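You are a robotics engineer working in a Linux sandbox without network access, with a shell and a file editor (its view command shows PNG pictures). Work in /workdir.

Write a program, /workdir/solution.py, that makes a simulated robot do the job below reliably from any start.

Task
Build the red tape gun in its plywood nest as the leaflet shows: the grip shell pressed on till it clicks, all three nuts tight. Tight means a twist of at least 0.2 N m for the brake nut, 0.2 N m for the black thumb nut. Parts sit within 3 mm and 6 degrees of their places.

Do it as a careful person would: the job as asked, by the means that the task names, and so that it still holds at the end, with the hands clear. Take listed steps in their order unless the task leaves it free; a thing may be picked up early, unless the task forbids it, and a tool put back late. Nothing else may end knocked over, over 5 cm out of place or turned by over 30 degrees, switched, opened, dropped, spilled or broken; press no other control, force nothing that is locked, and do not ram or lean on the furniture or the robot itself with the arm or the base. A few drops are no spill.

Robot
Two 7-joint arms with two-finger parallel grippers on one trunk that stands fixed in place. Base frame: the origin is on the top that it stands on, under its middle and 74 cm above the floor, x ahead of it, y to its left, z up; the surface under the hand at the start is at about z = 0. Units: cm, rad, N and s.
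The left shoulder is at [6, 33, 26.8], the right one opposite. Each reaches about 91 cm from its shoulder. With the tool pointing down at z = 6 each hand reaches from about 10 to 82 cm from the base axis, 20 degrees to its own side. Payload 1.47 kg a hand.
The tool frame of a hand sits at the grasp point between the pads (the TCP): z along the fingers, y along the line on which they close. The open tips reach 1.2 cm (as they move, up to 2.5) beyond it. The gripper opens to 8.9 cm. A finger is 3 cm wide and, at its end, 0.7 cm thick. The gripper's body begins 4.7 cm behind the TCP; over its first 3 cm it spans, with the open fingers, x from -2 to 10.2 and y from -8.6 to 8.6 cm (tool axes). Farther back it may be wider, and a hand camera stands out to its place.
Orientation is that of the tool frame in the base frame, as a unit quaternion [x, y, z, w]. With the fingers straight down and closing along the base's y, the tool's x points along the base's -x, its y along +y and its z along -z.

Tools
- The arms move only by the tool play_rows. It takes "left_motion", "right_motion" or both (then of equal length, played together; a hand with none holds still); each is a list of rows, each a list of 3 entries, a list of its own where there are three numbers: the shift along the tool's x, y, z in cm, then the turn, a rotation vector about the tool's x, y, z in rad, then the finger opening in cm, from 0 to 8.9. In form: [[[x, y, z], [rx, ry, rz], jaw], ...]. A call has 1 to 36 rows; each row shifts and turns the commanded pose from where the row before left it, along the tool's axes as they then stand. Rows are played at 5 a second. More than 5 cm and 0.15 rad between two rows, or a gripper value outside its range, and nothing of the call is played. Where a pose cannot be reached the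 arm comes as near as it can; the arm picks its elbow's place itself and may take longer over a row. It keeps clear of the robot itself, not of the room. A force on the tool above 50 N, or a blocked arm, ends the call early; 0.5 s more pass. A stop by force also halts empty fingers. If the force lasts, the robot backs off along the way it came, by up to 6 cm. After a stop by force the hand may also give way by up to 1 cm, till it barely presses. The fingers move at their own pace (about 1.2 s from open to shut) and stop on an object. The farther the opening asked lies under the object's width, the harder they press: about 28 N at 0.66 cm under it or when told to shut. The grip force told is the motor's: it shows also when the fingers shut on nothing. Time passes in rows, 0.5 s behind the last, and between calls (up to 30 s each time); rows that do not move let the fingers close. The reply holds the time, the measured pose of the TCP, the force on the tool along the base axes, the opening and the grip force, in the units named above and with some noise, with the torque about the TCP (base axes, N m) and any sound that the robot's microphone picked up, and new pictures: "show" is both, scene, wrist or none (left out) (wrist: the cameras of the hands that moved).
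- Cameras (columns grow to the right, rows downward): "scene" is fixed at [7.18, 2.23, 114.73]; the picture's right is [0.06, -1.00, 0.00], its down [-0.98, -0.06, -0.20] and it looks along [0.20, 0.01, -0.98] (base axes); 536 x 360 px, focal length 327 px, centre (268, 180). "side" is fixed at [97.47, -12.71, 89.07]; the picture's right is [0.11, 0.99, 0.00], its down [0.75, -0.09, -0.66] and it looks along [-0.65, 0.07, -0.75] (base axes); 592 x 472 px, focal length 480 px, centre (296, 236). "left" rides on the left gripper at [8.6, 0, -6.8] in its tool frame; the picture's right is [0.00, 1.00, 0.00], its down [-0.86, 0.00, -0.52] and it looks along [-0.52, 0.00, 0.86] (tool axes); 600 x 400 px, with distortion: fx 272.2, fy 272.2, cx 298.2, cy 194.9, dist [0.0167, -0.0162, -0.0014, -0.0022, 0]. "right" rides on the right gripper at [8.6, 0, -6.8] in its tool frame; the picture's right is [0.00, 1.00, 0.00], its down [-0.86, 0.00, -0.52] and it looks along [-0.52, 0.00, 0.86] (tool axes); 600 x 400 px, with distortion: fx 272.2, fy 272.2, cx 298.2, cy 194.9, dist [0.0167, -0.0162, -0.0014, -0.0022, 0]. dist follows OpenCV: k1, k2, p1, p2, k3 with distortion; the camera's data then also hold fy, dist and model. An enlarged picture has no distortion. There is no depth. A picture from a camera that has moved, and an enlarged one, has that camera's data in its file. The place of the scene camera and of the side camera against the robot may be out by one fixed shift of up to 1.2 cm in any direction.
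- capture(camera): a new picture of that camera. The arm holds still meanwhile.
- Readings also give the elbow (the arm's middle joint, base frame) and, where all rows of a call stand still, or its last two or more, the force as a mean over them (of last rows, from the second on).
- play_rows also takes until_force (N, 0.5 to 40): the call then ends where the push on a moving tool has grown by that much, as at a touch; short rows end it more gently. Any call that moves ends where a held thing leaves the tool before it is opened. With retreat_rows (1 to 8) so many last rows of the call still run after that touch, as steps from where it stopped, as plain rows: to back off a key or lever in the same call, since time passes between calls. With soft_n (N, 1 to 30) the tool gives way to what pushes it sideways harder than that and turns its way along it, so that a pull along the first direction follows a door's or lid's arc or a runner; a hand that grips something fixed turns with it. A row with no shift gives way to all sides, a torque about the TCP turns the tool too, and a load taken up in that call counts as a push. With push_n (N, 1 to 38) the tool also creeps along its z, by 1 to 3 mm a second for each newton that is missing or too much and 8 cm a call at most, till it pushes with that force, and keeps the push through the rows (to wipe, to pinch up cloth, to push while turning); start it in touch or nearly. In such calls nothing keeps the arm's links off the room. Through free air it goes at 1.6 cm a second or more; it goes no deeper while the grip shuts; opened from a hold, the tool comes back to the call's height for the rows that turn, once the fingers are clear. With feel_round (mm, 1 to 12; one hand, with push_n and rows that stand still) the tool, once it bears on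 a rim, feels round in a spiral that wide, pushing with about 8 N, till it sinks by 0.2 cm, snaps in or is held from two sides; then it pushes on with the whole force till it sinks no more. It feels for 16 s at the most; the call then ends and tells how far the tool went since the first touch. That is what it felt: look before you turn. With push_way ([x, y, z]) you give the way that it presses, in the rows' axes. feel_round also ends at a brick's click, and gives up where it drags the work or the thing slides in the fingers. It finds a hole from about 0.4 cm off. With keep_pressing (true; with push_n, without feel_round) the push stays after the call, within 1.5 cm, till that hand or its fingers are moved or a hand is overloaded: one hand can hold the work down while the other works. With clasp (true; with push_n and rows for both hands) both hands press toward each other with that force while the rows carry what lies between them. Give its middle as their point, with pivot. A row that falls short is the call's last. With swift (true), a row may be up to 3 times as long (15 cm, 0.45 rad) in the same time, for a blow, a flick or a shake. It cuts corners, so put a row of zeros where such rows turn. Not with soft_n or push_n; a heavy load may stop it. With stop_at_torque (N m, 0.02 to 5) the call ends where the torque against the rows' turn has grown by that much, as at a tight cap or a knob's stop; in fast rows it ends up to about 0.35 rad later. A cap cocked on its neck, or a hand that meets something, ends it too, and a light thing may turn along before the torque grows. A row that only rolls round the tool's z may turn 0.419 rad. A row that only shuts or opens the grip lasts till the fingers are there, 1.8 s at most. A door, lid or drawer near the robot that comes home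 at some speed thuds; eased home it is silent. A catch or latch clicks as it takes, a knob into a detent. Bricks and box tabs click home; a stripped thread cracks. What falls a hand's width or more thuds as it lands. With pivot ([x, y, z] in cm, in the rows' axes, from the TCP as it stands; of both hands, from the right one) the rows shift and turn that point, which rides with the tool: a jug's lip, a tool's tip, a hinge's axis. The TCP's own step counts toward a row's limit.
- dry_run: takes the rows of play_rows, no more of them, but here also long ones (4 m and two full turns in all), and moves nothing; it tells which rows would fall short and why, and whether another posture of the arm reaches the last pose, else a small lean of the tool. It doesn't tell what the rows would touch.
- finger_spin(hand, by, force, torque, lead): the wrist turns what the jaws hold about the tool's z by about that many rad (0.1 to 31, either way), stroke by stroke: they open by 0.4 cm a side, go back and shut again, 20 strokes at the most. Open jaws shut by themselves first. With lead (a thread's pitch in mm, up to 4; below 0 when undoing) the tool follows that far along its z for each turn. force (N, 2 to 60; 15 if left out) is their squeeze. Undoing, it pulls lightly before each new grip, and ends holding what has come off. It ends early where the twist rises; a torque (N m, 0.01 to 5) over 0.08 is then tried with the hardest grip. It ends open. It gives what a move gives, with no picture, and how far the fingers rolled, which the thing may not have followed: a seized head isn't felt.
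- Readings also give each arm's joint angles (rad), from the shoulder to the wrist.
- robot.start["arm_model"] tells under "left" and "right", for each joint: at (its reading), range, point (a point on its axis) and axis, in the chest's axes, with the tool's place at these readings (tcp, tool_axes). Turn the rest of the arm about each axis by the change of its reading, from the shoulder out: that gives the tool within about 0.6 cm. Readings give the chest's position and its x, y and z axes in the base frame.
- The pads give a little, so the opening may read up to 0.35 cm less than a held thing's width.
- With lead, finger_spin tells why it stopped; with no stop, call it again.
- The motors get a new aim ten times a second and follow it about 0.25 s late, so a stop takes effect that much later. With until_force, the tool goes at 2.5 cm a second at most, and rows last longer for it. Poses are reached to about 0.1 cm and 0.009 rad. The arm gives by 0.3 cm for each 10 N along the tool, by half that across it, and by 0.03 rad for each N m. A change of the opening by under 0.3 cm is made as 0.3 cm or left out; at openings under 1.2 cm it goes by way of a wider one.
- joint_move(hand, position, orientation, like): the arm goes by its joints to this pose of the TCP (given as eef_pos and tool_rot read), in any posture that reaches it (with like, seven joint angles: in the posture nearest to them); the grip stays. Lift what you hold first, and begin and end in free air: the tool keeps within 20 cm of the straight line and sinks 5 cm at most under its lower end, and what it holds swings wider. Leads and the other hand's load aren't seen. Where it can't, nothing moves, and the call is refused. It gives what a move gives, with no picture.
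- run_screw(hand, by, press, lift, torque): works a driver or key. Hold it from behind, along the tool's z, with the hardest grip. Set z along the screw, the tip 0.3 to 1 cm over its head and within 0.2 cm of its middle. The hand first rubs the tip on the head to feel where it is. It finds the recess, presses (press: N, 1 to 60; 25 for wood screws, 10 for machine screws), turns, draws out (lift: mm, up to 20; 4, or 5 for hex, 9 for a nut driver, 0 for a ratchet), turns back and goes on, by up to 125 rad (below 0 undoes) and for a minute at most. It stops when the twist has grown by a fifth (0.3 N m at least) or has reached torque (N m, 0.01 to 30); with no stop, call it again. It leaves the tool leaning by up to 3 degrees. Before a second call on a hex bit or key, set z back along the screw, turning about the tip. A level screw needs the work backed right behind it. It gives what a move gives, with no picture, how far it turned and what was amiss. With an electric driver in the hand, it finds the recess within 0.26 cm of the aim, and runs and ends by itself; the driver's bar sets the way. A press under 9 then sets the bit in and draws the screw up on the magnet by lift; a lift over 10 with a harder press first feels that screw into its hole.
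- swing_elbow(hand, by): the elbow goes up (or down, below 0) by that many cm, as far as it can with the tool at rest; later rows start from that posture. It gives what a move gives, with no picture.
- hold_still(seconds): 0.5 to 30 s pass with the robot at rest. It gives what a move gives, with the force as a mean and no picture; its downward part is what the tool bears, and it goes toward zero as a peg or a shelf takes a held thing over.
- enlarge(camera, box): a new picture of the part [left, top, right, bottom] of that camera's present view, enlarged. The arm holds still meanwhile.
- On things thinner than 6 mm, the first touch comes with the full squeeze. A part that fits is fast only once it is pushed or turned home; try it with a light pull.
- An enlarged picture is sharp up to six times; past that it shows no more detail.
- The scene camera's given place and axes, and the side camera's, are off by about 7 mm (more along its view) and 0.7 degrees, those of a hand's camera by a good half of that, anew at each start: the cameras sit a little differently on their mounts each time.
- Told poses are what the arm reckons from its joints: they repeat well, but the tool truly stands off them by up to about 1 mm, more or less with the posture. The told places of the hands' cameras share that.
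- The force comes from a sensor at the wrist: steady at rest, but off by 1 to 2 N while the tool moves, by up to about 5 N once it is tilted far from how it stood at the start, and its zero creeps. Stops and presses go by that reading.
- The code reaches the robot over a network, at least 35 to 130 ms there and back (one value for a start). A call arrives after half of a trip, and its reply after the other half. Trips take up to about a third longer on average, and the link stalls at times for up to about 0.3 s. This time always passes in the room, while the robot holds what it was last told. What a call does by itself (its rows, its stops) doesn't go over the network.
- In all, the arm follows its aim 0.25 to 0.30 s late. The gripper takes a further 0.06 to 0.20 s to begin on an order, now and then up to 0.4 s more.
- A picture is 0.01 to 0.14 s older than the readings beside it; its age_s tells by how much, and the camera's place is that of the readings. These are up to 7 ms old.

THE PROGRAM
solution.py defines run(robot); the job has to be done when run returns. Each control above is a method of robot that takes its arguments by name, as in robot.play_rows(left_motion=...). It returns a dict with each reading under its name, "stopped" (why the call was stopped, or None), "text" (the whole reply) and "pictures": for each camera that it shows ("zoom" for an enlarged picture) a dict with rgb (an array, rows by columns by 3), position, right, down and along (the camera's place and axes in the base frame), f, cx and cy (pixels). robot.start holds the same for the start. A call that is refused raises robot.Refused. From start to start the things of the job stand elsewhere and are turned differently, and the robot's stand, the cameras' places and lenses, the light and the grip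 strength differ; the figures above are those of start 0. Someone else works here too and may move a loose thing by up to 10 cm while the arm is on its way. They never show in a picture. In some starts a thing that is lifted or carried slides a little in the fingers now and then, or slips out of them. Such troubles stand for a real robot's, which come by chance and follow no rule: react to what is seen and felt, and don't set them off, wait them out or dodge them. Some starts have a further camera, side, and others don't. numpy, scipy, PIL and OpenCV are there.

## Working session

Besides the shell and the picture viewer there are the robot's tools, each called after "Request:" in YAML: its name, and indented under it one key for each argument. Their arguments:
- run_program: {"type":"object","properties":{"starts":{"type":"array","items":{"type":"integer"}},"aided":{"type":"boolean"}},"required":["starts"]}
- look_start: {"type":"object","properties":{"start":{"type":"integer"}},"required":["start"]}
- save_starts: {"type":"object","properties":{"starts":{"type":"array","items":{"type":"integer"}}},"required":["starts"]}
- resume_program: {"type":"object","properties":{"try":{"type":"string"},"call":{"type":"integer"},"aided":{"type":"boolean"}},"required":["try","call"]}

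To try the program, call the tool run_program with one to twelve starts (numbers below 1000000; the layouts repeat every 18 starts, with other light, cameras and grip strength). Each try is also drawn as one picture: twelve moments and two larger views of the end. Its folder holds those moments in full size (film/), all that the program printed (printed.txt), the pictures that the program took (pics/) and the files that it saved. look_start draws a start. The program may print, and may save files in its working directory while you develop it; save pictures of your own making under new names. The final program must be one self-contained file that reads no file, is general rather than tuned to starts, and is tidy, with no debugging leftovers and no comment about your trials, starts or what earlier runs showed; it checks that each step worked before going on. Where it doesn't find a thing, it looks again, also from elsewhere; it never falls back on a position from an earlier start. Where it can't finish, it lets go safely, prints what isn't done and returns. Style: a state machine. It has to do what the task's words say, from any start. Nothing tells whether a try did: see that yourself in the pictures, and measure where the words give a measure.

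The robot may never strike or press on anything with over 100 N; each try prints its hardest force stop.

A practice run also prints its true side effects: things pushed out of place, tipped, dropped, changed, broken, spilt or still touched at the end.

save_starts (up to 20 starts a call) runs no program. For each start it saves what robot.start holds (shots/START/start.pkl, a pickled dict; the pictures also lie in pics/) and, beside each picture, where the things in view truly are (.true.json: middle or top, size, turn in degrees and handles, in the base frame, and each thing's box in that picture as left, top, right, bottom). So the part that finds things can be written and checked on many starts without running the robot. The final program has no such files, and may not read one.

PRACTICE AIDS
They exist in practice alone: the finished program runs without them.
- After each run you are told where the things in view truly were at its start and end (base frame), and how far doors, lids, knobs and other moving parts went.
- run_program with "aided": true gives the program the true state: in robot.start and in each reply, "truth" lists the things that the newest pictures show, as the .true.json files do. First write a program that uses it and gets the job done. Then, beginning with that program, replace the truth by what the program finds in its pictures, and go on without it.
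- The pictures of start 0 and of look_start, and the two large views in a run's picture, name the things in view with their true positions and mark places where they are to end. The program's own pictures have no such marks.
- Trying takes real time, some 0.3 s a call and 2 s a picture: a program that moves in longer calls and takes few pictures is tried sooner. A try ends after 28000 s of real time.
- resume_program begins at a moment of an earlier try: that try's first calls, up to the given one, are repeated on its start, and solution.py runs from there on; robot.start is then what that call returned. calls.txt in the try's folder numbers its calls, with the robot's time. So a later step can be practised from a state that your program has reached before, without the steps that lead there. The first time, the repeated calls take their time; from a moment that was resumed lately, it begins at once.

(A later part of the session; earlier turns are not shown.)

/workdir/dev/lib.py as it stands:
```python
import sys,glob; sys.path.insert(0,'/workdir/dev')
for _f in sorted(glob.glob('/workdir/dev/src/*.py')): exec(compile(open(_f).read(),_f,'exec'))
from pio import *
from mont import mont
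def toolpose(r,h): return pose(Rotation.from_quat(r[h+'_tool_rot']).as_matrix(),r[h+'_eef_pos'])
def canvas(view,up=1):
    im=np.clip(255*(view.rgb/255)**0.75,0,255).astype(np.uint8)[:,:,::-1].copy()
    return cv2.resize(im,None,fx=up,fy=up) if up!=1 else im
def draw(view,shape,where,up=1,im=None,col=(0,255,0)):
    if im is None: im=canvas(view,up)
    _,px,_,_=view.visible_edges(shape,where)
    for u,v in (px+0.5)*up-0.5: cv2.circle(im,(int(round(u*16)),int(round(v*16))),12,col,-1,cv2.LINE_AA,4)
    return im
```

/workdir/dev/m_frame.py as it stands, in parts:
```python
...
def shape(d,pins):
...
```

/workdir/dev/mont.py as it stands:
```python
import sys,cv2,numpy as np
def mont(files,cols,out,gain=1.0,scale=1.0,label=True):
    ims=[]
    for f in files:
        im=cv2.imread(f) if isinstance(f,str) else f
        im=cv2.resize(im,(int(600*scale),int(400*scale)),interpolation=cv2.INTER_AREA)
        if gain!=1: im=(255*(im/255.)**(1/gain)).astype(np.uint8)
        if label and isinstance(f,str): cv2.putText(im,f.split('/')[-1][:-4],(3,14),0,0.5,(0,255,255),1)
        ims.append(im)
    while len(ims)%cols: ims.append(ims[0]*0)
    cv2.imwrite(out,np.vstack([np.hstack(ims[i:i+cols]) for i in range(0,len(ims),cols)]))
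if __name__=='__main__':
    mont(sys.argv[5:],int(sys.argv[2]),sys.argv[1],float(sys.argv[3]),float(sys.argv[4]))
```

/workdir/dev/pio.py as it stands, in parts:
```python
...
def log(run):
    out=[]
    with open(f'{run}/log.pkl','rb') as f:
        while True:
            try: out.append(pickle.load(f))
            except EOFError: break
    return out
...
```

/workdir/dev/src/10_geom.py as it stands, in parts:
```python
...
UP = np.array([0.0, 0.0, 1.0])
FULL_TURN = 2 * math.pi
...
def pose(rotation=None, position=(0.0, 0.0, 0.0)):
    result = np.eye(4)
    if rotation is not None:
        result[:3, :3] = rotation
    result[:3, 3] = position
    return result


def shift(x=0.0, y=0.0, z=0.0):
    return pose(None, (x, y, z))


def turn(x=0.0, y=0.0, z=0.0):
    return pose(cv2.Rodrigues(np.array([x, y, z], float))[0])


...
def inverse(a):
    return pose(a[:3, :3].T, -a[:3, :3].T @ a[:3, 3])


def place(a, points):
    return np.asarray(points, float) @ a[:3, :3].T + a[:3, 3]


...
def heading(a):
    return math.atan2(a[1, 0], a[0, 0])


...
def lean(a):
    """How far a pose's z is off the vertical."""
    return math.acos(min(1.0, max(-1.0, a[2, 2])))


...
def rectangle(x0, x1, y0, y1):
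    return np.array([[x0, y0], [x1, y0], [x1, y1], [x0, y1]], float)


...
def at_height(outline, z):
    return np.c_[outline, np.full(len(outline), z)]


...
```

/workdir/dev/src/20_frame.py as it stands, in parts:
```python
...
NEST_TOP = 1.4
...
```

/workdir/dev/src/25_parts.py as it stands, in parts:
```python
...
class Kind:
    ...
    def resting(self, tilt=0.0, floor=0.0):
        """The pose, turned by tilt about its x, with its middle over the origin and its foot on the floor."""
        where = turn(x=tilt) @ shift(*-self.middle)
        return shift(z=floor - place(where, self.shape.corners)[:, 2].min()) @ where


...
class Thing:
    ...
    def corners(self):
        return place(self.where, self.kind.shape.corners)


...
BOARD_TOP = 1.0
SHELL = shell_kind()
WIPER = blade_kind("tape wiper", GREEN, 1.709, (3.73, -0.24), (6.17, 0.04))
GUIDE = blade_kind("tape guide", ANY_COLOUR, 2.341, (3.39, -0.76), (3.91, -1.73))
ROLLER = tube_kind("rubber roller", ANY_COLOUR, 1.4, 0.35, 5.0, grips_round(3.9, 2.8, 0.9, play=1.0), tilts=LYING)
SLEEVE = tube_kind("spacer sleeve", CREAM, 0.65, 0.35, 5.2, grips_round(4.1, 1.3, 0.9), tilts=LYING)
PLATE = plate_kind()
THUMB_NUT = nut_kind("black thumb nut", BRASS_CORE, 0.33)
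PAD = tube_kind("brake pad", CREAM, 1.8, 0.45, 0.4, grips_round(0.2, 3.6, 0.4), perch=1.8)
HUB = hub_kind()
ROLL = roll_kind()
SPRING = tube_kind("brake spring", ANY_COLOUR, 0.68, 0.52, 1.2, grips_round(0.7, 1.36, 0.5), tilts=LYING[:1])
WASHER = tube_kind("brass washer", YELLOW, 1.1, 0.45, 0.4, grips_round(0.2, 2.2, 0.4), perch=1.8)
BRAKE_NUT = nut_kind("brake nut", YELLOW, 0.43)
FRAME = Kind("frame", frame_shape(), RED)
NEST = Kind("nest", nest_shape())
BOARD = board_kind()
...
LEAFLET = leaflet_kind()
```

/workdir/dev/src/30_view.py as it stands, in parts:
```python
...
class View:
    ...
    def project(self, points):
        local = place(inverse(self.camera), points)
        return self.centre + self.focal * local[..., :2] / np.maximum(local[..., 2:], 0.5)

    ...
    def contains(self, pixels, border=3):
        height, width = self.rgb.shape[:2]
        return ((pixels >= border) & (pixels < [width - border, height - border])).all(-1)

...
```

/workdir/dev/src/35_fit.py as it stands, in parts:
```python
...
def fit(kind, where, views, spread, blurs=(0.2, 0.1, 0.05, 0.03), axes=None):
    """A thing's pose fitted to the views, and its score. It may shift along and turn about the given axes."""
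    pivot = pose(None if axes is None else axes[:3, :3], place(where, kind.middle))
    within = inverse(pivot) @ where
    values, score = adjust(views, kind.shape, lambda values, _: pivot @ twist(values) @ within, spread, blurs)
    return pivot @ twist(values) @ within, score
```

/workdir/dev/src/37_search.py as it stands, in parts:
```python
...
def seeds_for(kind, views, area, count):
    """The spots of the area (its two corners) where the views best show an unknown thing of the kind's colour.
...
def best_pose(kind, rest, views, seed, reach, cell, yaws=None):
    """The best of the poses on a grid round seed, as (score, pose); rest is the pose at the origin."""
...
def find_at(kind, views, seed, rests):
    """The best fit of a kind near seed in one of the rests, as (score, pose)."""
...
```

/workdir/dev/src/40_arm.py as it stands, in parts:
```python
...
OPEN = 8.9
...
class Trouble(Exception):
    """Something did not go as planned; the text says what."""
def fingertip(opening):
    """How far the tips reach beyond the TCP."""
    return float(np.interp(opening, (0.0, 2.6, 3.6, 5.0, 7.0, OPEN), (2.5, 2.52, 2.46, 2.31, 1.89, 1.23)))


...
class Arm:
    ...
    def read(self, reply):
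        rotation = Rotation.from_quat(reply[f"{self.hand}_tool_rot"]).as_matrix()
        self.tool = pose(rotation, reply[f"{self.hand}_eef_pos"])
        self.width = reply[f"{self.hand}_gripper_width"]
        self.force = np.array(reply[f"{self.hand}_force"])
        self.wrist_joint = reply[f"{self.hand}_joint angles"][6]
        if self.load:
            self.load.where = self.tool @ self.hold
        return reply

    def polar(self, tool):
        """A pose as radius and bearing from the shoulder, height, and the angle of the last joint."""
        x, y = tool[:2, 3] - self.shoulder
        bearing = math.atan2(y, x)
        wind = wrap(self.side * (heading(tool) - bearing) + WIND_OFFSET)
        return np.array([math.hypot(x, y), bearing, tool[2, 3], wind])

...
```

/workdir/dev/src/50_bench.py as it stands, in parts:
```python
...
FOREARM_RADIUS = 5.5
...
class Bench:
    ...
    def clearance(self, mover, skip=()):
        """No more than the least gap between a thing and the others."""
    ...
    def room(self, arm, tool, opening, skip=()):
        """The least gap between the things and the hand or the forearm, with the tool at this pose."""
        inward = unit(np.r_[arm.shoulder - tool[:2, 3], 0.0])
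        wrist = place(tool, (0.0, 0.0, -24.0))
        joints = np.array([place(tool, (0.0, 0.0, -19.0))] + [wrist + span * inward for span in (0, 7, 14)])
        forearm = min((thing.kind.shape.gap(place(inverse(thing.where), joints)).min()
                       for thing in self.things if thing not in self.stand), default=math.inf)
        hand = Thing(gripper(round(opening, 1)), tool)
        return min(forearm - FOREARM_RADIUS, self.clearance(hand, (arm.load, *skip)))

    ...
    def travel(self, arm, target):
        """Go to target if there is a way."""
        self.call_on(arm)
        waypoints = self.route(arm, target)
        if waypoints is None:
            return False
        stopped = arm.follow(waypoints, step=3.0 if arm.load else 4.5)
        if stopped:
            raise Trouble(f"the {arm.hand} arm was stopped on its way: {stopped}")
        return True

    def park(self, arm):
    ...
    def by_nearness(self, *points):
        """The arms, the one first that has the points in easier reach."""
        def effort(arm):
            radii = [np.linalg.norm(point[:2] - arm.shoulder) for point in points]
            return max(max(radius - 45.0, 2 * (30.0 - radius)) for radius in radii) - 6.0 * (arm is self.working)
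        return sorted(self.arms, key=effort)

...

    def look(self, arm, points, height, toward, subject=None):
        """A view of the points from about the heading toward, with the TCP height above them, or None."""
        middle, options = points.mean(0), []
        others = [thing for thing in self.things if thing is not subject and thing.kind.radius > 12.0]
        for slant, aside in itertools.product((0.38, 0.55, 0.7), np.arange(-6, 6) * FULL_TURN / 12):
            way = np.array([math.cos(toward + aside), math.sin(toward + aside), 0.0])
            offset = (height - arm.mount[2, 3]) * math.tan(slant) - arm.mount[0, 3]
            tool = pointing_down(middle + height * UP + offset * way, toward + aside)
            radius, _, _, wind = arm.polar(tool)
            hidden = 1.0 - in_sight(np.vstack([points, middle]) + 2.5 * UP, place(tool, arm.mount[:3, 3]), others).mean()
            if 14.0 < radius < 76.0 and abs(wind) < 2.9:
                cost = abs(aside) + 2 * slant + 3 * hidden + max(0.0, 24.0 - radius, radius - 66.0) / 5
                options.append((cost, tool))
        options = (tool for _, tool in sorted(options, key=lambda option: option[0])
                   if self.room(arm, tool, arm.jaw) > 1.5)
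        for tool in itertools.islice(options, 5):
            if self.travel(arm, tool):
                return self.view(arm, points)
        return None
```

View /workdir/start0/pics/000_side.png

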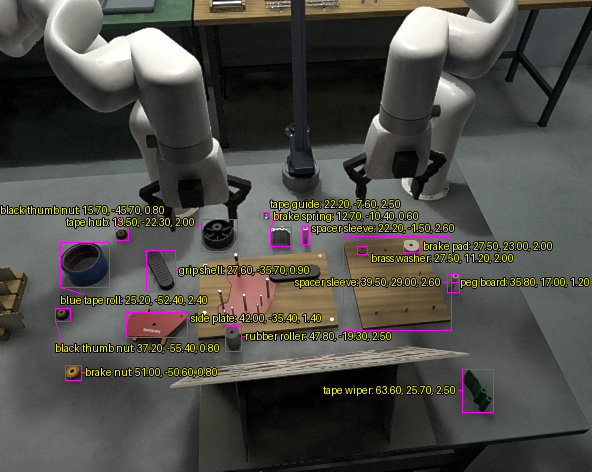

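View /workdir/pics/l1.png

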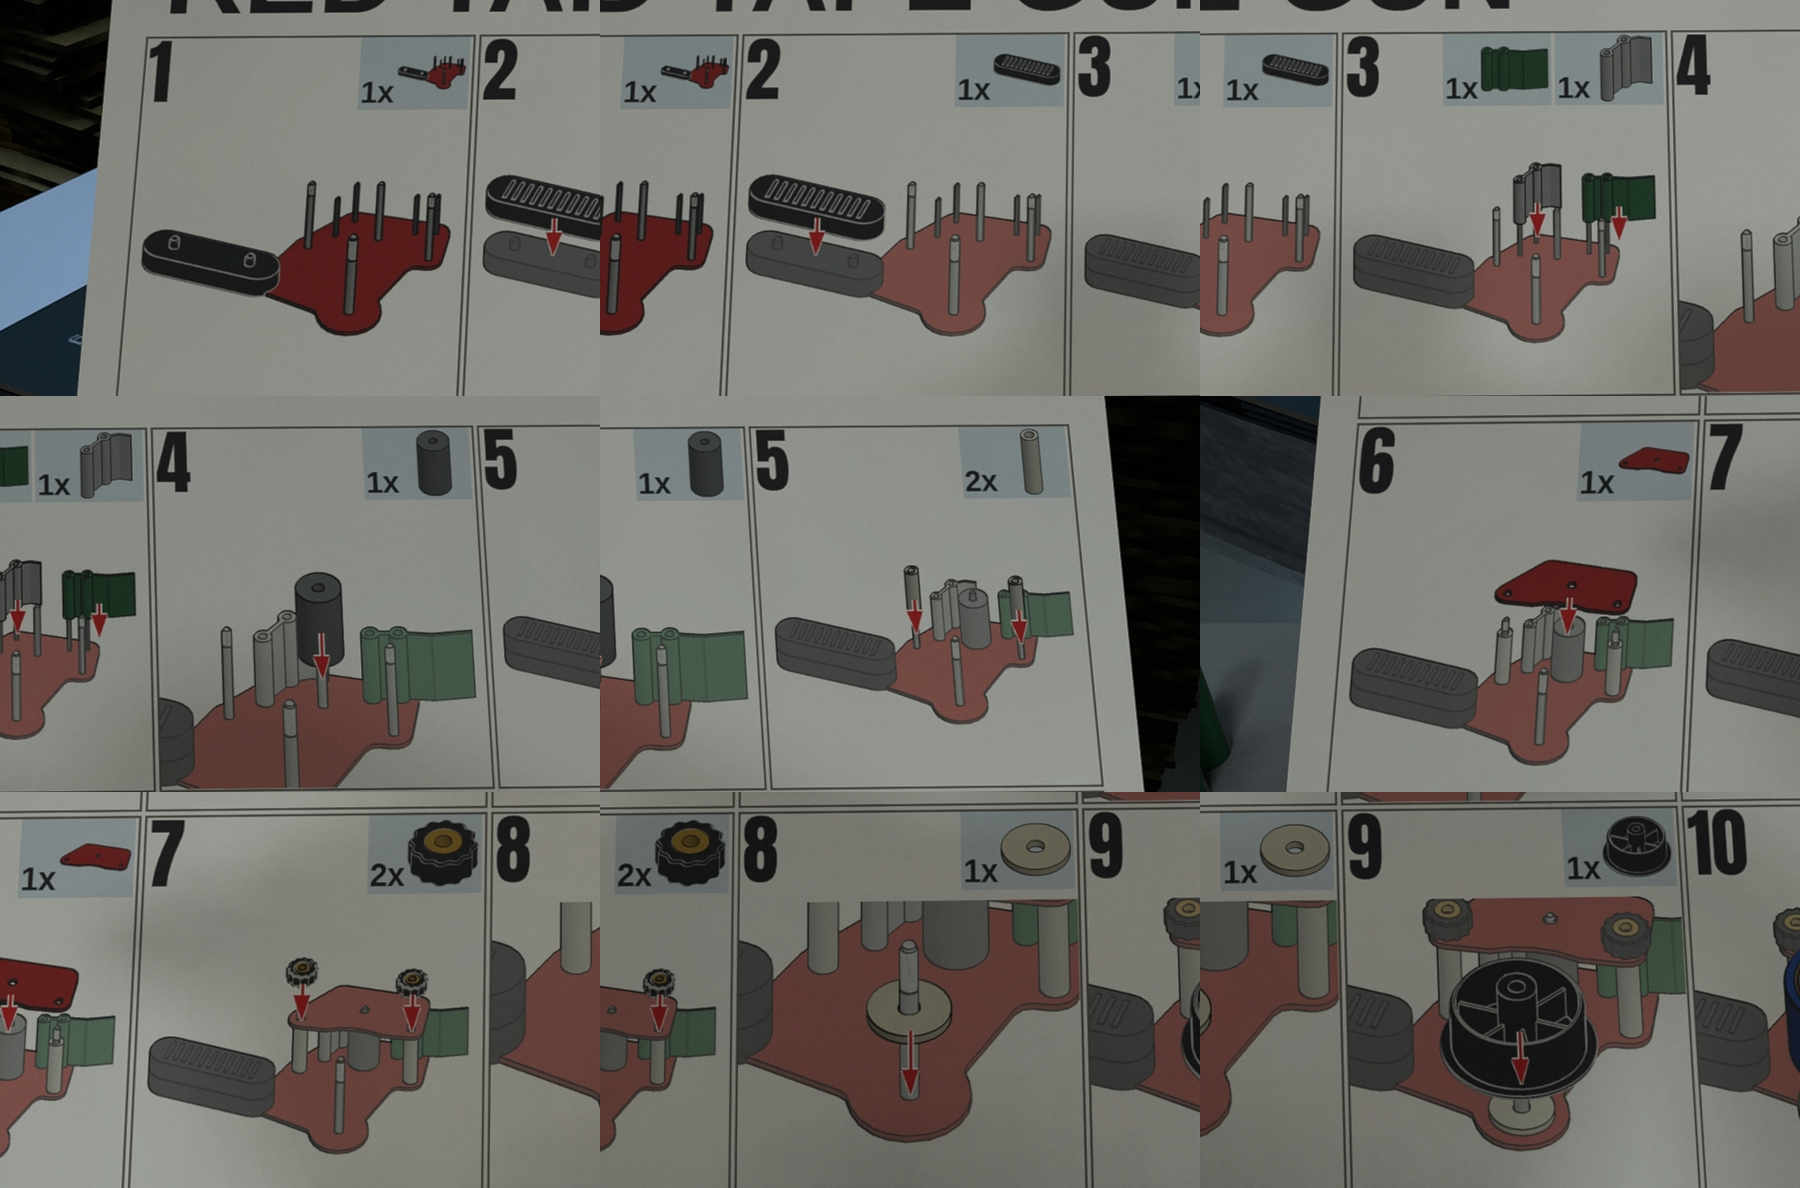

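View /workdir/pics/l2.png

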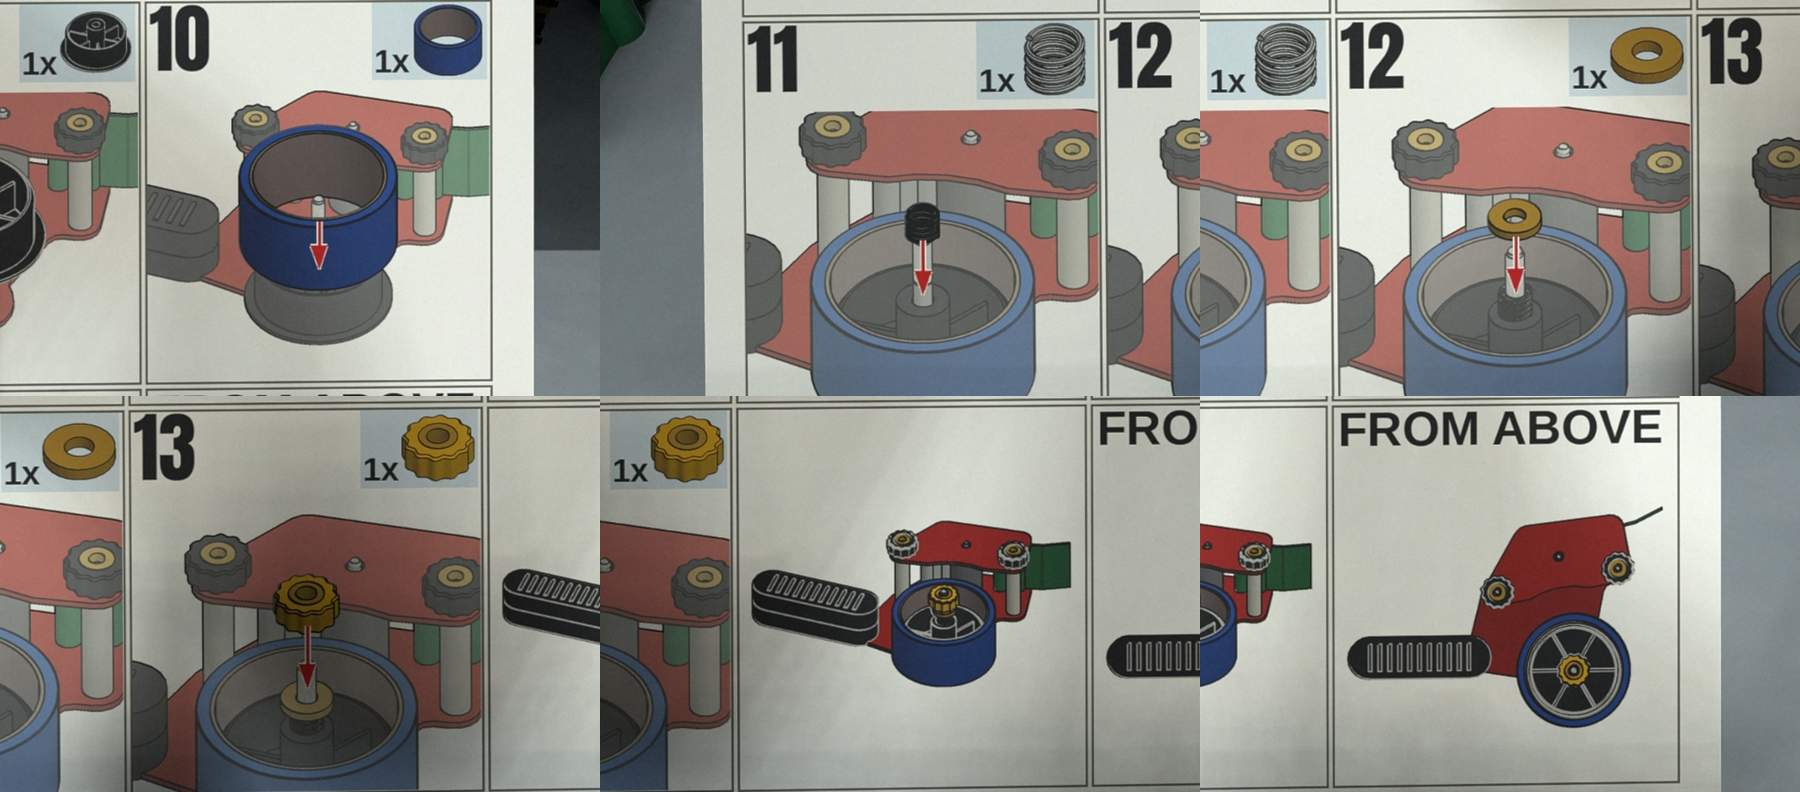

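```bash
cd /workdir && python - <<'E'
import re
p='dev/src/50_bench.py'; s=open(p).read()
s=s.replace('''        return min(forearm - FOREARM_RADIUS, self.clearance(hand, (arm.load, *skip)))''','''        return min(forearm - FOREARM_RADIUS, hand.corners[:, 2].min(), self.clearance(hand, (arm.load, *skip)))''')
s=s.replace('''    def look(self, arm, points, height, toward, subject=None):
        """A view of the points from about the heading toward, with the TCP height above them, or None."""
        middle, options = points.mean(0), []
        others = [thing for thing in self.things if thing is not subject and thing.kind.radius > 12.0]
        for slant, aside in itertools.product((0.38, 0.55, 0.7), np.arange(-6, 6) * FULL_TURN / 12):
''','''    def look(self, arm, points, height, toward, best_slant=0.38):
        """A view of the points from about the heading toward, with the TCP height above them, or None."""
        middle, options = points.mean(0), []
        others = [thing for thing in self.things if thing.kind.radius > 12.0 and thing.kind is not FRAME]
        for slant, aside in itertools.product((0.38, 0.52, 0.66), np.arange(-6, 6) * FULL_TURN / 12):
''')
s=s.replace('''                cost = abs(aside) + 2 * slant + 3 * hidden + max(0.0, 24.0 - radius, radius - 66.0) / 5
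                options.append((cost, tool))''','''                stretch = max(0.0, 24.0 - radius, radius - 66.0) / 5
                options.append((abs(aside) + 3 * abs(slant - best_slant) + 3 * hidden + stretch, tool))''')
s=s.replace('''            raise Trouble(f"the {arm.hand} arm was stopped on its way: {stopped}")
        return True
''','''            raise Trouble(f"the {arm.hand} arm was stopped on its way: {stopped}")
        return True
''')
s+='''
    def look_with_either(self, points, height, toward, best_slant=0.38):
        for arm in self.by_nearness(points.mean(0)):
            view = self.look(arm, points, height, toward, best_slant)
            if view:
                return [view]
        return []
'''
open(p,'w').write(s)
p='dev/src/40_arm.py'; s=open(p).read()
s=s.replace('''        self.wrist_joint = reply[f"{self.hand}_joint angles"][6]
''','''        self.wrist_joint = reply[f"{self.hand}_joint angles"][6]
        self.elbow_height = reply[f"{self.hand}_elbow"][2]
''')
open(p,'w').write(s)
E
cat > dev/src/55_grasp.py <<'E'


# ---------------------------------------------------------------- where the hand takes a part, and where it lets go

TILTS = ((0.0,), (0.3, -0.3), (0.8, -0.8), (0.6, -0.6), (1.0, -1.0))
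STEEPEST = 1.02
RELEASE_PLAY = 0.7
MOST_DROP = 2.4


@dataclass
class Pick:
    grip: Grip
    tilt: float
    tool: np.ndarray
    hold: np.ndarray

    @property
    def opening(self):
        return min(OPEN, self.grip.width + self.grip.play)


@dataclass
class Landing:
    """A part's pose at rest, and how far above it the fingers have to let go."""
    where: np.ndarray
    drop: float


def grasp_of(grip, tilt):
    """The tool's pose in the part's axes."""
    axes = np.c_[np.cross(UP, grip.across), grip.across, -UP]
    return pose(axes, grip.centre) @ turn(y=tilt) @ shift(z=grip.depth - fingertip(grip.width))


def slope(tool):
    """How far the fingers are from pointing straight down."""
    return math.pi - lean(tool)


def least_lift(bench, arm, tool, opening, margin, most, skip=()):
    """How far the hand has to stay above this pose to keep the margin there and on its way up, or None."""
    lift = 0.0
    while lift <= most:
        short = margin - bench.room(arm, shift(z=lift) @ tool, opening, skip)
        if short <= 0.0:
            above = (bench.room(arm, shift(z=lift + rise) @ tool, opening, skip) for rise in (1.0, 2.5, 5.0, 9.0))
            return lift if all(room >= margin for room in above) else None
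        lift += max(0.04, short)
    return None


def strain(bench, arm, tool, opening, skip=()):
    """What speaks against a pose of the hand: a wound-up wrist, and things close to the fingers or the camera."""
    tight = 0.6 - min(0.6, bench.room(arm, shift(z=0.6) @ tool, opening, skip))
    return 0.15 * abs(arm.polar(tool)[3]) ** 2 + 6.0 * tight


def picks(bench, arm, part, tilts):
    """The ways in which the arm might take a part with one of these tilts, the best first."""
    kind, options = part.kind, []
    flipped = part.where @ shift(*kind.middle) @ turn(x=math.pi) @ shift(*-kind.middle)
    for where, grip, tilt in itertools.product([part.where] + kind.two_way * [flipped], kind.grips, tilts):
        tool = where @ grasp_of(grip, tilt)
        if slope(tool) > STEEPEST or abs(tool[2, 1]) > 0.22 or abs(arm.polar(tool)[3]) > 2.85:
            continue
        pick = Pick(grip, tilt, tool, None)
        most = grip.depth * math.cos(slope(tool)) + 1.5 * math.sin(slope(tool)) - 0.28
        lifts = [least_lift(bench, arm, tool, pick.opening, 0.1, most),
                 least_lift(bench, arm, tool, grip.width, 0.1, most, (part,))]
        if None not in lifts:
            pick.tool = shift(z=max(lifts)) @ tool
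            pick.hold = inverse(pick.tool) @ where
            cost = strain(bench, arm, pick.tool, pick.opening, (part,)) + max(lifts) + 0.3 * grip.width
            options.append((cost + 3 * abs(tool[2, 1]), pick))
    return [pick for _, pick in sorted(options, key=lambda option: option[0])]


def landings(bench, arm, part, grip, hold, rests, most_drop):
    """The rests in which the arm might leave a part that it holds in this way, the best first."""
    opening, options = min(OPEN, grip.width + RELEASE_PLAY), []
    for where in rests:
        tool = where @ inverse(hold)
        if abs(arm.polar(tool)[3]) < 2.85:
            drop = least_lift(bench, arm, tool, opening, 0.17, most_drop, (part,))
            if drop is not None:
                cost = drop + strain(bench, arm, shift(z=drop) @ tool, opening, (part,))
                options.append((cost, Landing(where, drop)))
    return [landing for _, landing in sorted(options, key=lambda option: option[0])]


def turned_alike(kind, where):
    """The poses that look like this one."""
    period = kind.period if kind.period > 1.0 else FULL_TURN / 24
    return [where @ turn(z=angle) for angle in np.arange(0.0, FULL_TURN - 0.01, period)]
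E
cat > dev/src/60_finder.py <<'E'


# ---------------------------------------------------------------- finding things on the bench

SIDEWAYS = 49.0
SURE, LIKELY, CONFIRMED = 0.55, 0.22, 0.45
SEARCH_ORDER = (PLATE, ROLL, HUB, WIPER, PAD, BRAKE_NUT, WASHER, THUMB_NUT, THUMB_NUT, SHELL, SLEEVE, SLEEVE,
                ROLLER, GUIDE, SPRING)


def patch(centre, half_x, half_y):
    return at_height(rectangle(-half_x, half_x, -half_y, half_y) + centre[:2], 0.0)


class Finder:
    def __init__(self, bench):
        self.bench = bench
        self.frame = self.nest = self.board = None
        self.rounds = 0

    @property
    def area(self):
        """Two corners of the part of the table that belongs to this job."""
        middle = self.frame.centre[1]
        return (-6.0, middle - SIDEWAYS), (70.0, middle + SIDEWAYS)

    def add(self, kind, where):
        self.bench.things.append(Thing(kind, where))
        return self.bench.things[-1]

    def find_frame(self):
        for middle, toward in ((10.0, math.pi), (-25.0, math.pi), (45.0, math.pi), (10.0, 0.0)):
            views = self.bench.look_with_either(patch(np.array([32.0, middle]), 18.0, 42.0), 42.0, toward)
            trials = []
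            for seed in seeds_for(FRAME, views, ((0.0, -80.0), (70.0, 80.0)), 5):
                _, where = best_pose(FRAME, shift(-5.5, -1.5), views, seed, 4.0, 0.5)
                trials.append(fit(FRAME, where, views, (1, 1, 0.02, 0.002, 0.002, 0.05), (0.5, 0.3, 0.2, 0.12)))
            where, score = max(trials, key=lambda trial: trial[1], default=(None, 0.0))
            if score > 0.38:
                self.frame, self.nest = self.add(FRAME, where), self.add(NEST, where)
                return
        raise Trouble("the red frame was not found")

    def calibrate(self, arm):
        """Learn from the frame how the camera really sits on the hand."""
        stations = ((math.pi, 24.0, 0.38), (math.pi / 2, 26.0, 0.66), (0.0, 17.0, 0.38), (-math.pi / 2, 26.0, 0.66),
                    (math.pi, 13.0, 0.52))
        views = [self.bench.look(arm, self.frame.corners, height, toward, slant) for toward, height, slant in stations]
        views = [view for view in views if view]
        if len(views) < 3:
            raise Trouble(f"the {arm.hand} camera got too few views of the frame")
        mount, where, score = calibrate(views, self.frame.where, arm.mount)
        if score < 0.4:
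            raise Trouble(f"the {arm.hand} camera's views of the frame do not agree")
        arm.mount, arm.calibrated = mount, True
        self.frame.where = self.nest.where = shift(*where[:2, 3]) @ turn(z=heading(where))

    def survey(self):
        """Views of the whole area, each spot from two sides; every further round takes other sides."""
        cells = []
        for across, (ahead, toward) in itertools.product((-32.0, 0.0, 32.0), ((8, 0.0), (32, math.pi), (56, math.pi))):
            centre = np.array([ahead, self.frame.centre[1] + across])
            outward = math.copysign(1.0, across + 1.0)
            second = {8: -outward, 32: 0.0, 56: 2.0 * outward}[ahead]
            arm = self.bench.by_nearness(np.maximum(centre, (20.0, -math.inf)))[0]
            cells += [(arm is not self.bench.working, arm, centre, side + 1.3 * self.rounds) for side in (toward, second)]
        self.rounds += 1
        views = []
        for _, first, centre, toward in sorted(cells, key=lambda cell: cell[0]):
            arms = sorted(self.bench.arms, key=lambda arm: arm is not first)
            tries = (self.bench.look(arm, patch(centre, 13.0, 17.0), 32.0, toward) for arm in arms)
            views += itertools.islice(filter(None, tries), 1)
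        return views

    def find_fixtures(self, views):
        """The leaflet and the peg board, which the arms have to keep clear of."""
        trials, rest = [], LEAFLET.resting(math.pi / 2)
        for across in (-12.0, 0.0, 12.0):
            seed = place(self.frame.where, (30.0, 6.8 + across, 0.0))
            yaws = heading(self.frame.where) + np.arange(-0.3, 0.31, 0.04)
            _, where = best_pose(LEAFLET, rest, views, seed, 8.0, 0.7, yaws)
            trials.append(fit(LEAFLET, where, views, (1, 1, 0.05, 0.01, 0.01, 0.05), (0.8, 0.5, 0.3, 0.2, 0.1)))
        leaflet, leaflet_score = max(trials, key=lambda trial: trial[1])
        if leaflet_score < 0.4:
            raise Trouble("the leaflet was not found")
        leaflet = self.add(LEAFLET, leaflet)
        trials = []
        for seed in seeds_for(BOARD, views, self.area, 4):
            near = [view for view in views if view.contains(view.project(seed), -50)]
            _, where = best_pose(BOARD, BOARD.resting(), near, seed, 5.0, 0.7)
            trials += [fit(BOARD, where @ turn(z=angle), near, STANDING, (0.6, 0.4, 0.2, 0.1, 0.07))
                       for angle in (0.0, math.pi)]
        board, board_score = max(trials, key=lambda trial: trial[1], default=(None, 0.0))
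        if board_score < 0.4:
            self.bench.things.remove(leaflet)
            raise Trouble("the peg board was not found")
        self.board = self.add(BOARD, board)

    def rests_at(self, kind, seed, tilts):
        """The ways in which a kind can rest near seed: on the table, on a board or on what it is supplied on."""
        floors = {0.0, kind.perch}
        for thing, top in ((self.board, BOARD_TOP), (self.nest, NEST_TOP)):
            gap = thing.kind.shape.gap(place(inverse(thing.where), [seed + 0.5 * UP]))[0]
            if gap < 2.0:
                floors.add(top)
        return [kind.resting(tilt, floor) for floor in sorted(floors) for tilt in tilts]

    def is_vacant(self, kind, where):
        """Whether a thing's middle would be outside all known things."""
        middle = place(where, [kind.middle])
        return all(thing.kind.shape.gap(place(inverse(thing.where), middle))[0] > 0 for thing in self.bench.things)

    def match(self, kind, views, seed, tilts):
        score, where = find_at(kind, views, seed, self.rests_at(kind, seed, tilts))
        return (score, where) if score > LIKELY and self.is_vacant(kind, where) else (0.0, None)

    def confirm(self, kind, where):
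        """A candidate's score and pose after a close look from two sides."""
        middle, views = place(where, kind.middle), []
        points = middle + np.vstack([np.eye(3), -np.eye(3)]) * (kind.radius + 1.5)
        for toward in (math.pi, 0.9):
            views += self.bench.look_with_either(points, 15.0, toward, 0.52)
        return max((self.match(kind, views, middle * [1, 1, 0], (tilt,)) for tilt in (0.0, *kind.tilts)),
                   key=lambda trial: trial[0])

    def search(self, kind, views, area):
        """Find one more thing of a kind in the views and add it to the bench; doubtful ones get a close look."""
        seeds = [place(self.board.where, (x, y, 0.0)) for x in (-8.3, 8.3) for y in (-5.9, 5.9) if kind in (PAD, WASHER)]
        seeds += seeds_for(kind, views, area, 10)
        for tilts, count in (((0.0,), len(seeds)), (kind.tilts, 4 if kind.tilts else 0)):
            doubtful = []
            for seed in seeds[:count]:
                score, where = self.match(kind, views, seed, tilts)
                if score > SURE and lean(where) < 0.05:
                    return self.add(kind, where)
                doubtful += [(score, where)] * (where is not None)
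            for _, where in sorted(doubtful, key=lambda trial: -trial[0])[:3]:
                score, where = self.confirm(kind, where)
                if score > CONFIRMED:
                    return self.add(kind, where)
        return None
E
grep -n "" runs/012_start3/calls.txt | head -20; ls runs/012_start3 | head -30; python - <<'E'
exec(open('/workdir/dev/lib.py').read())
L=log('/workdir/runs/012_start3')
for n,k,r in L:
    if n=='play_rows': print(r); break
E
```

```text
1:1 1.2 s play_rows
2:2 2.4 s play_rows
3:3 2.5 s dry_run
4:4 7.7 s play_rows
5:5 7.8 s dry_run
6:6 9.8 s play_rows
7:7 9.8 s enlarge
8:8 12.5 s dry_run
9:9 15.5 s play_rows
10:10 15.6 s enlarge
11:11 15.7 s dry_run
12:12 23.5 s play_rows
13:13 24.8 s play_rows
14:14 24.9 s enlarge
15:15 24.9 s dry_run
16:16 28.6 s play_rows
17:17 28.7 s enlarge
18:18 28.8 s dry_run
19:19 32.4 s play_rows
20:20 32.5 s enlarge
cal.pkl
calib_left.pkl
calib_right.pkl
calls.txt
film
film.png
frame.pkl
log.pkl
lookout.pkl
pics
printed.txt
solution.py
survey.pkl
{'stopped': None, 'text': "t: 1.2\nleft_eef_pos: [34.78, 10.33, 36.05]\nleft_tool_rot: [0.0, 1.0, 0.0, 0.002]\nleft_force: [0.0, -0.1, 0.1]\nleft_torque: [0.02, 0.0, -0.01]\nleft_gripper_width: 8.89\nleft_grip_force: 0.0\nleft_joint angles: [0.787, -0.375, -0.094, 2.032, -0.037, 1.482, -2.44]\nleft_elbow: [2.21, 37.5, 55.99]\nright_eef_pos: [37.9, -26.55, 32.28]\nright_tool_rot: [0.0, 1.0, 0.0, 0.0]\nright_force: [-0.3, 0.0, 0.1]\nright_torque: [-0.01, -0.04, 0.01]\nright_gripper_width: 8.89\nright_grip_force: 0.0\nright_joint angles: [1.26, -0.787, -0.717, 2.225, -0.485, 1.566, -2.429]\nright_elbow: [3.8, -51.21, 50.29]\nleft joints allow a turn about the tool's z of: [0.698, -6.283]\nchest position: [-0.02, -0.01, 26.82]\nchest axes: [[1.0, 0.0, 0.0], [0.0,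 1.0, 0.0], [0.0, 0.0, 1.0]]", 't': 1.2, 'left_eef_pos': [34.78, 10.33, 36.05], 'left_tool_rot': [0.0, 1.0, 0.0, 0.002], 'left_force': [0.0, -0.1, 0.1], 'left_torque': [0.02, 0.0, -0.01], 'left_gripper_width': 8.89, 'left_grip_force': 0.0, 'left_joint angles': [0.787, -0.375, -0.094, 2.032, -0.037, 1.482, -2.44], 'left_elbow': [2.21, 37.5, 55.99], 'right_eef_pos': [37.9, -26.55, 32.28], 'right_tool_rot': [0.0, 1.0, 0.0, 0.0], 'right_force': [-0.3, 0.0, 0.1], 'right_torque': [-0.01, -0.04, 0.01], 'right_gripper_width': 8.89, 'right_grip_force': 0.0, 'right_joint angles': [1.26, -0.787, -0.717, 2.225, -0.485, 1.566, -2.429], 'right_elbow': [3.8, -51.21, 50.29], "left joints allow a turn about the tool's z of": [0.698, -6.283], 'chest position': [-0.02, -0.01, 26.82], 'chest axes': [[1.0, 0.0, 0.0], [0.0, 1.0, 0.0], [0.0, 0.0, 1.0]], 'truth': [{'name': 'brake pad', 'centre': [28.2, 15.8, 2.0], 'size': [3.6, 3.6, 0.4], 'yaw': -89.0, 'tilt': 0, 'foot_top_z': [1.8, 2.2]}, {'name': 'tape hub', 'centre': [21.3, -19.6, 2.0], 'size': [8.6, 8.6, 4.0], 'yaw': 127.0, 'tilt': 0, 'foot_top_z': [0.0, 4.0]}, {'name': 'blue tape roll', 'centre': [13.4, -49.8, 2.4], 'size': [9.3, 9.3, 4.8], 'yaw': -42.0, 'tilt': 0, 'foot_top_z': [0.0, 4.8]}, {'name': 'brake spring', 'centre': [33.5, 12.6, 1.6], 'size': [1.4, 1.4, 1.2], 'yaw': -98.0, 'tilt': 0, 'foot_top_z': [1.0, 2.2]}, {'name': 'brass washer', 'centre': [28.5, 4.0, 2.0], 'size': [2.2, 2.2, 0.4], 'yaw': -89.0, 'tilt': 0, 'foot_top_z': [1.8, 2.2]}, {'name': 'tape guide', 'centre': [28.8, 24.0, 2.5], 'size': [3.6, 3.7, 5.0], 'yaw': -43.0, 'tilt': 0, 'foot_top_z': [0.0, 5.0]}, {'name': 'tape wiper', 'centre': [17.4, -7.7, 2.5], 'size': [6.4, 2.8, 5.0], 'yaw': 0.0, 'tilt': 0, 'foot_top_z': [0.0, 5.0]}, {'name': 'rubber roller', 'centre': [14.3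, 3.7, 2.5], 'size': [2.8, 2.8, 5.0], 'yaw': 153.0, 'tilt': 0, 'foot_top_z': [0.0, 5.0]}, {'name': 'spacer sleeve', 'centre': [23.3, -8.4, 2.6], 'size': [1.3, 1.3, 5.2], 'yaw': 135.0, 'tilt': 0, 'foot_top_z': [0.0, 5.2]}, {'name': 'spacer sleeve', 'centre': [51.0, 7.9, 0.6], 'size': [1.3, 1.3, 5.2], 'yaw': 91.0, 'tilt': 90, 'foot_top_z': [-0.2, 1.5]}, {'name': 'side plate', 'centre': [44.7, -40.9, 1.4], 'size': [12.0, 7.2, 0.3], 'yaw': -90.0, 'tilt': 0, 'foot_top_z': [1.2, 1.5]}, {'name': 'brake nut', 'centre': [37.8, -36.7, 0.8], 'size': [2.6, 2.6, 1.5], 'yaw': -111.0, 'tilt': 0, 'foot_top_z': [0.0, 1.5]}, {'name': 'black thumb nut', 'centre': [55.2, -41.9, 0.8], 'size': [2.6, 2.6, 1.5], 'yaw': -166.0, 'tilt': 0, 'foot_top_z': [0.0, 1.5]}, {'name': 'black thumb nut', 'centre': [41.3, -51.4, 0.8], 'size': [2.6, 2.6, 1.5], 'yaw': -97.0, 'tilt': 0, 'foot_top_z': [0.0, 1.5]}, {'name': 'grip shell', 'centre': [55.4, -54.6, 0.9], 'size': [11.6, 3.4, 1.8], 'yaw': 127.0, 'tilt': 0, 'foot_top_z': [0.0, 1.8]}, {'name': 'tape gun frame', 'centre': [36.4, -15.9, 5.0], 'size': [23.0, 15.1, 8.1], 'yaw': -90.0, 'tilt': 0, 'foot_top_z': [0.9, 9.0]}], 'pictures': {}}
```

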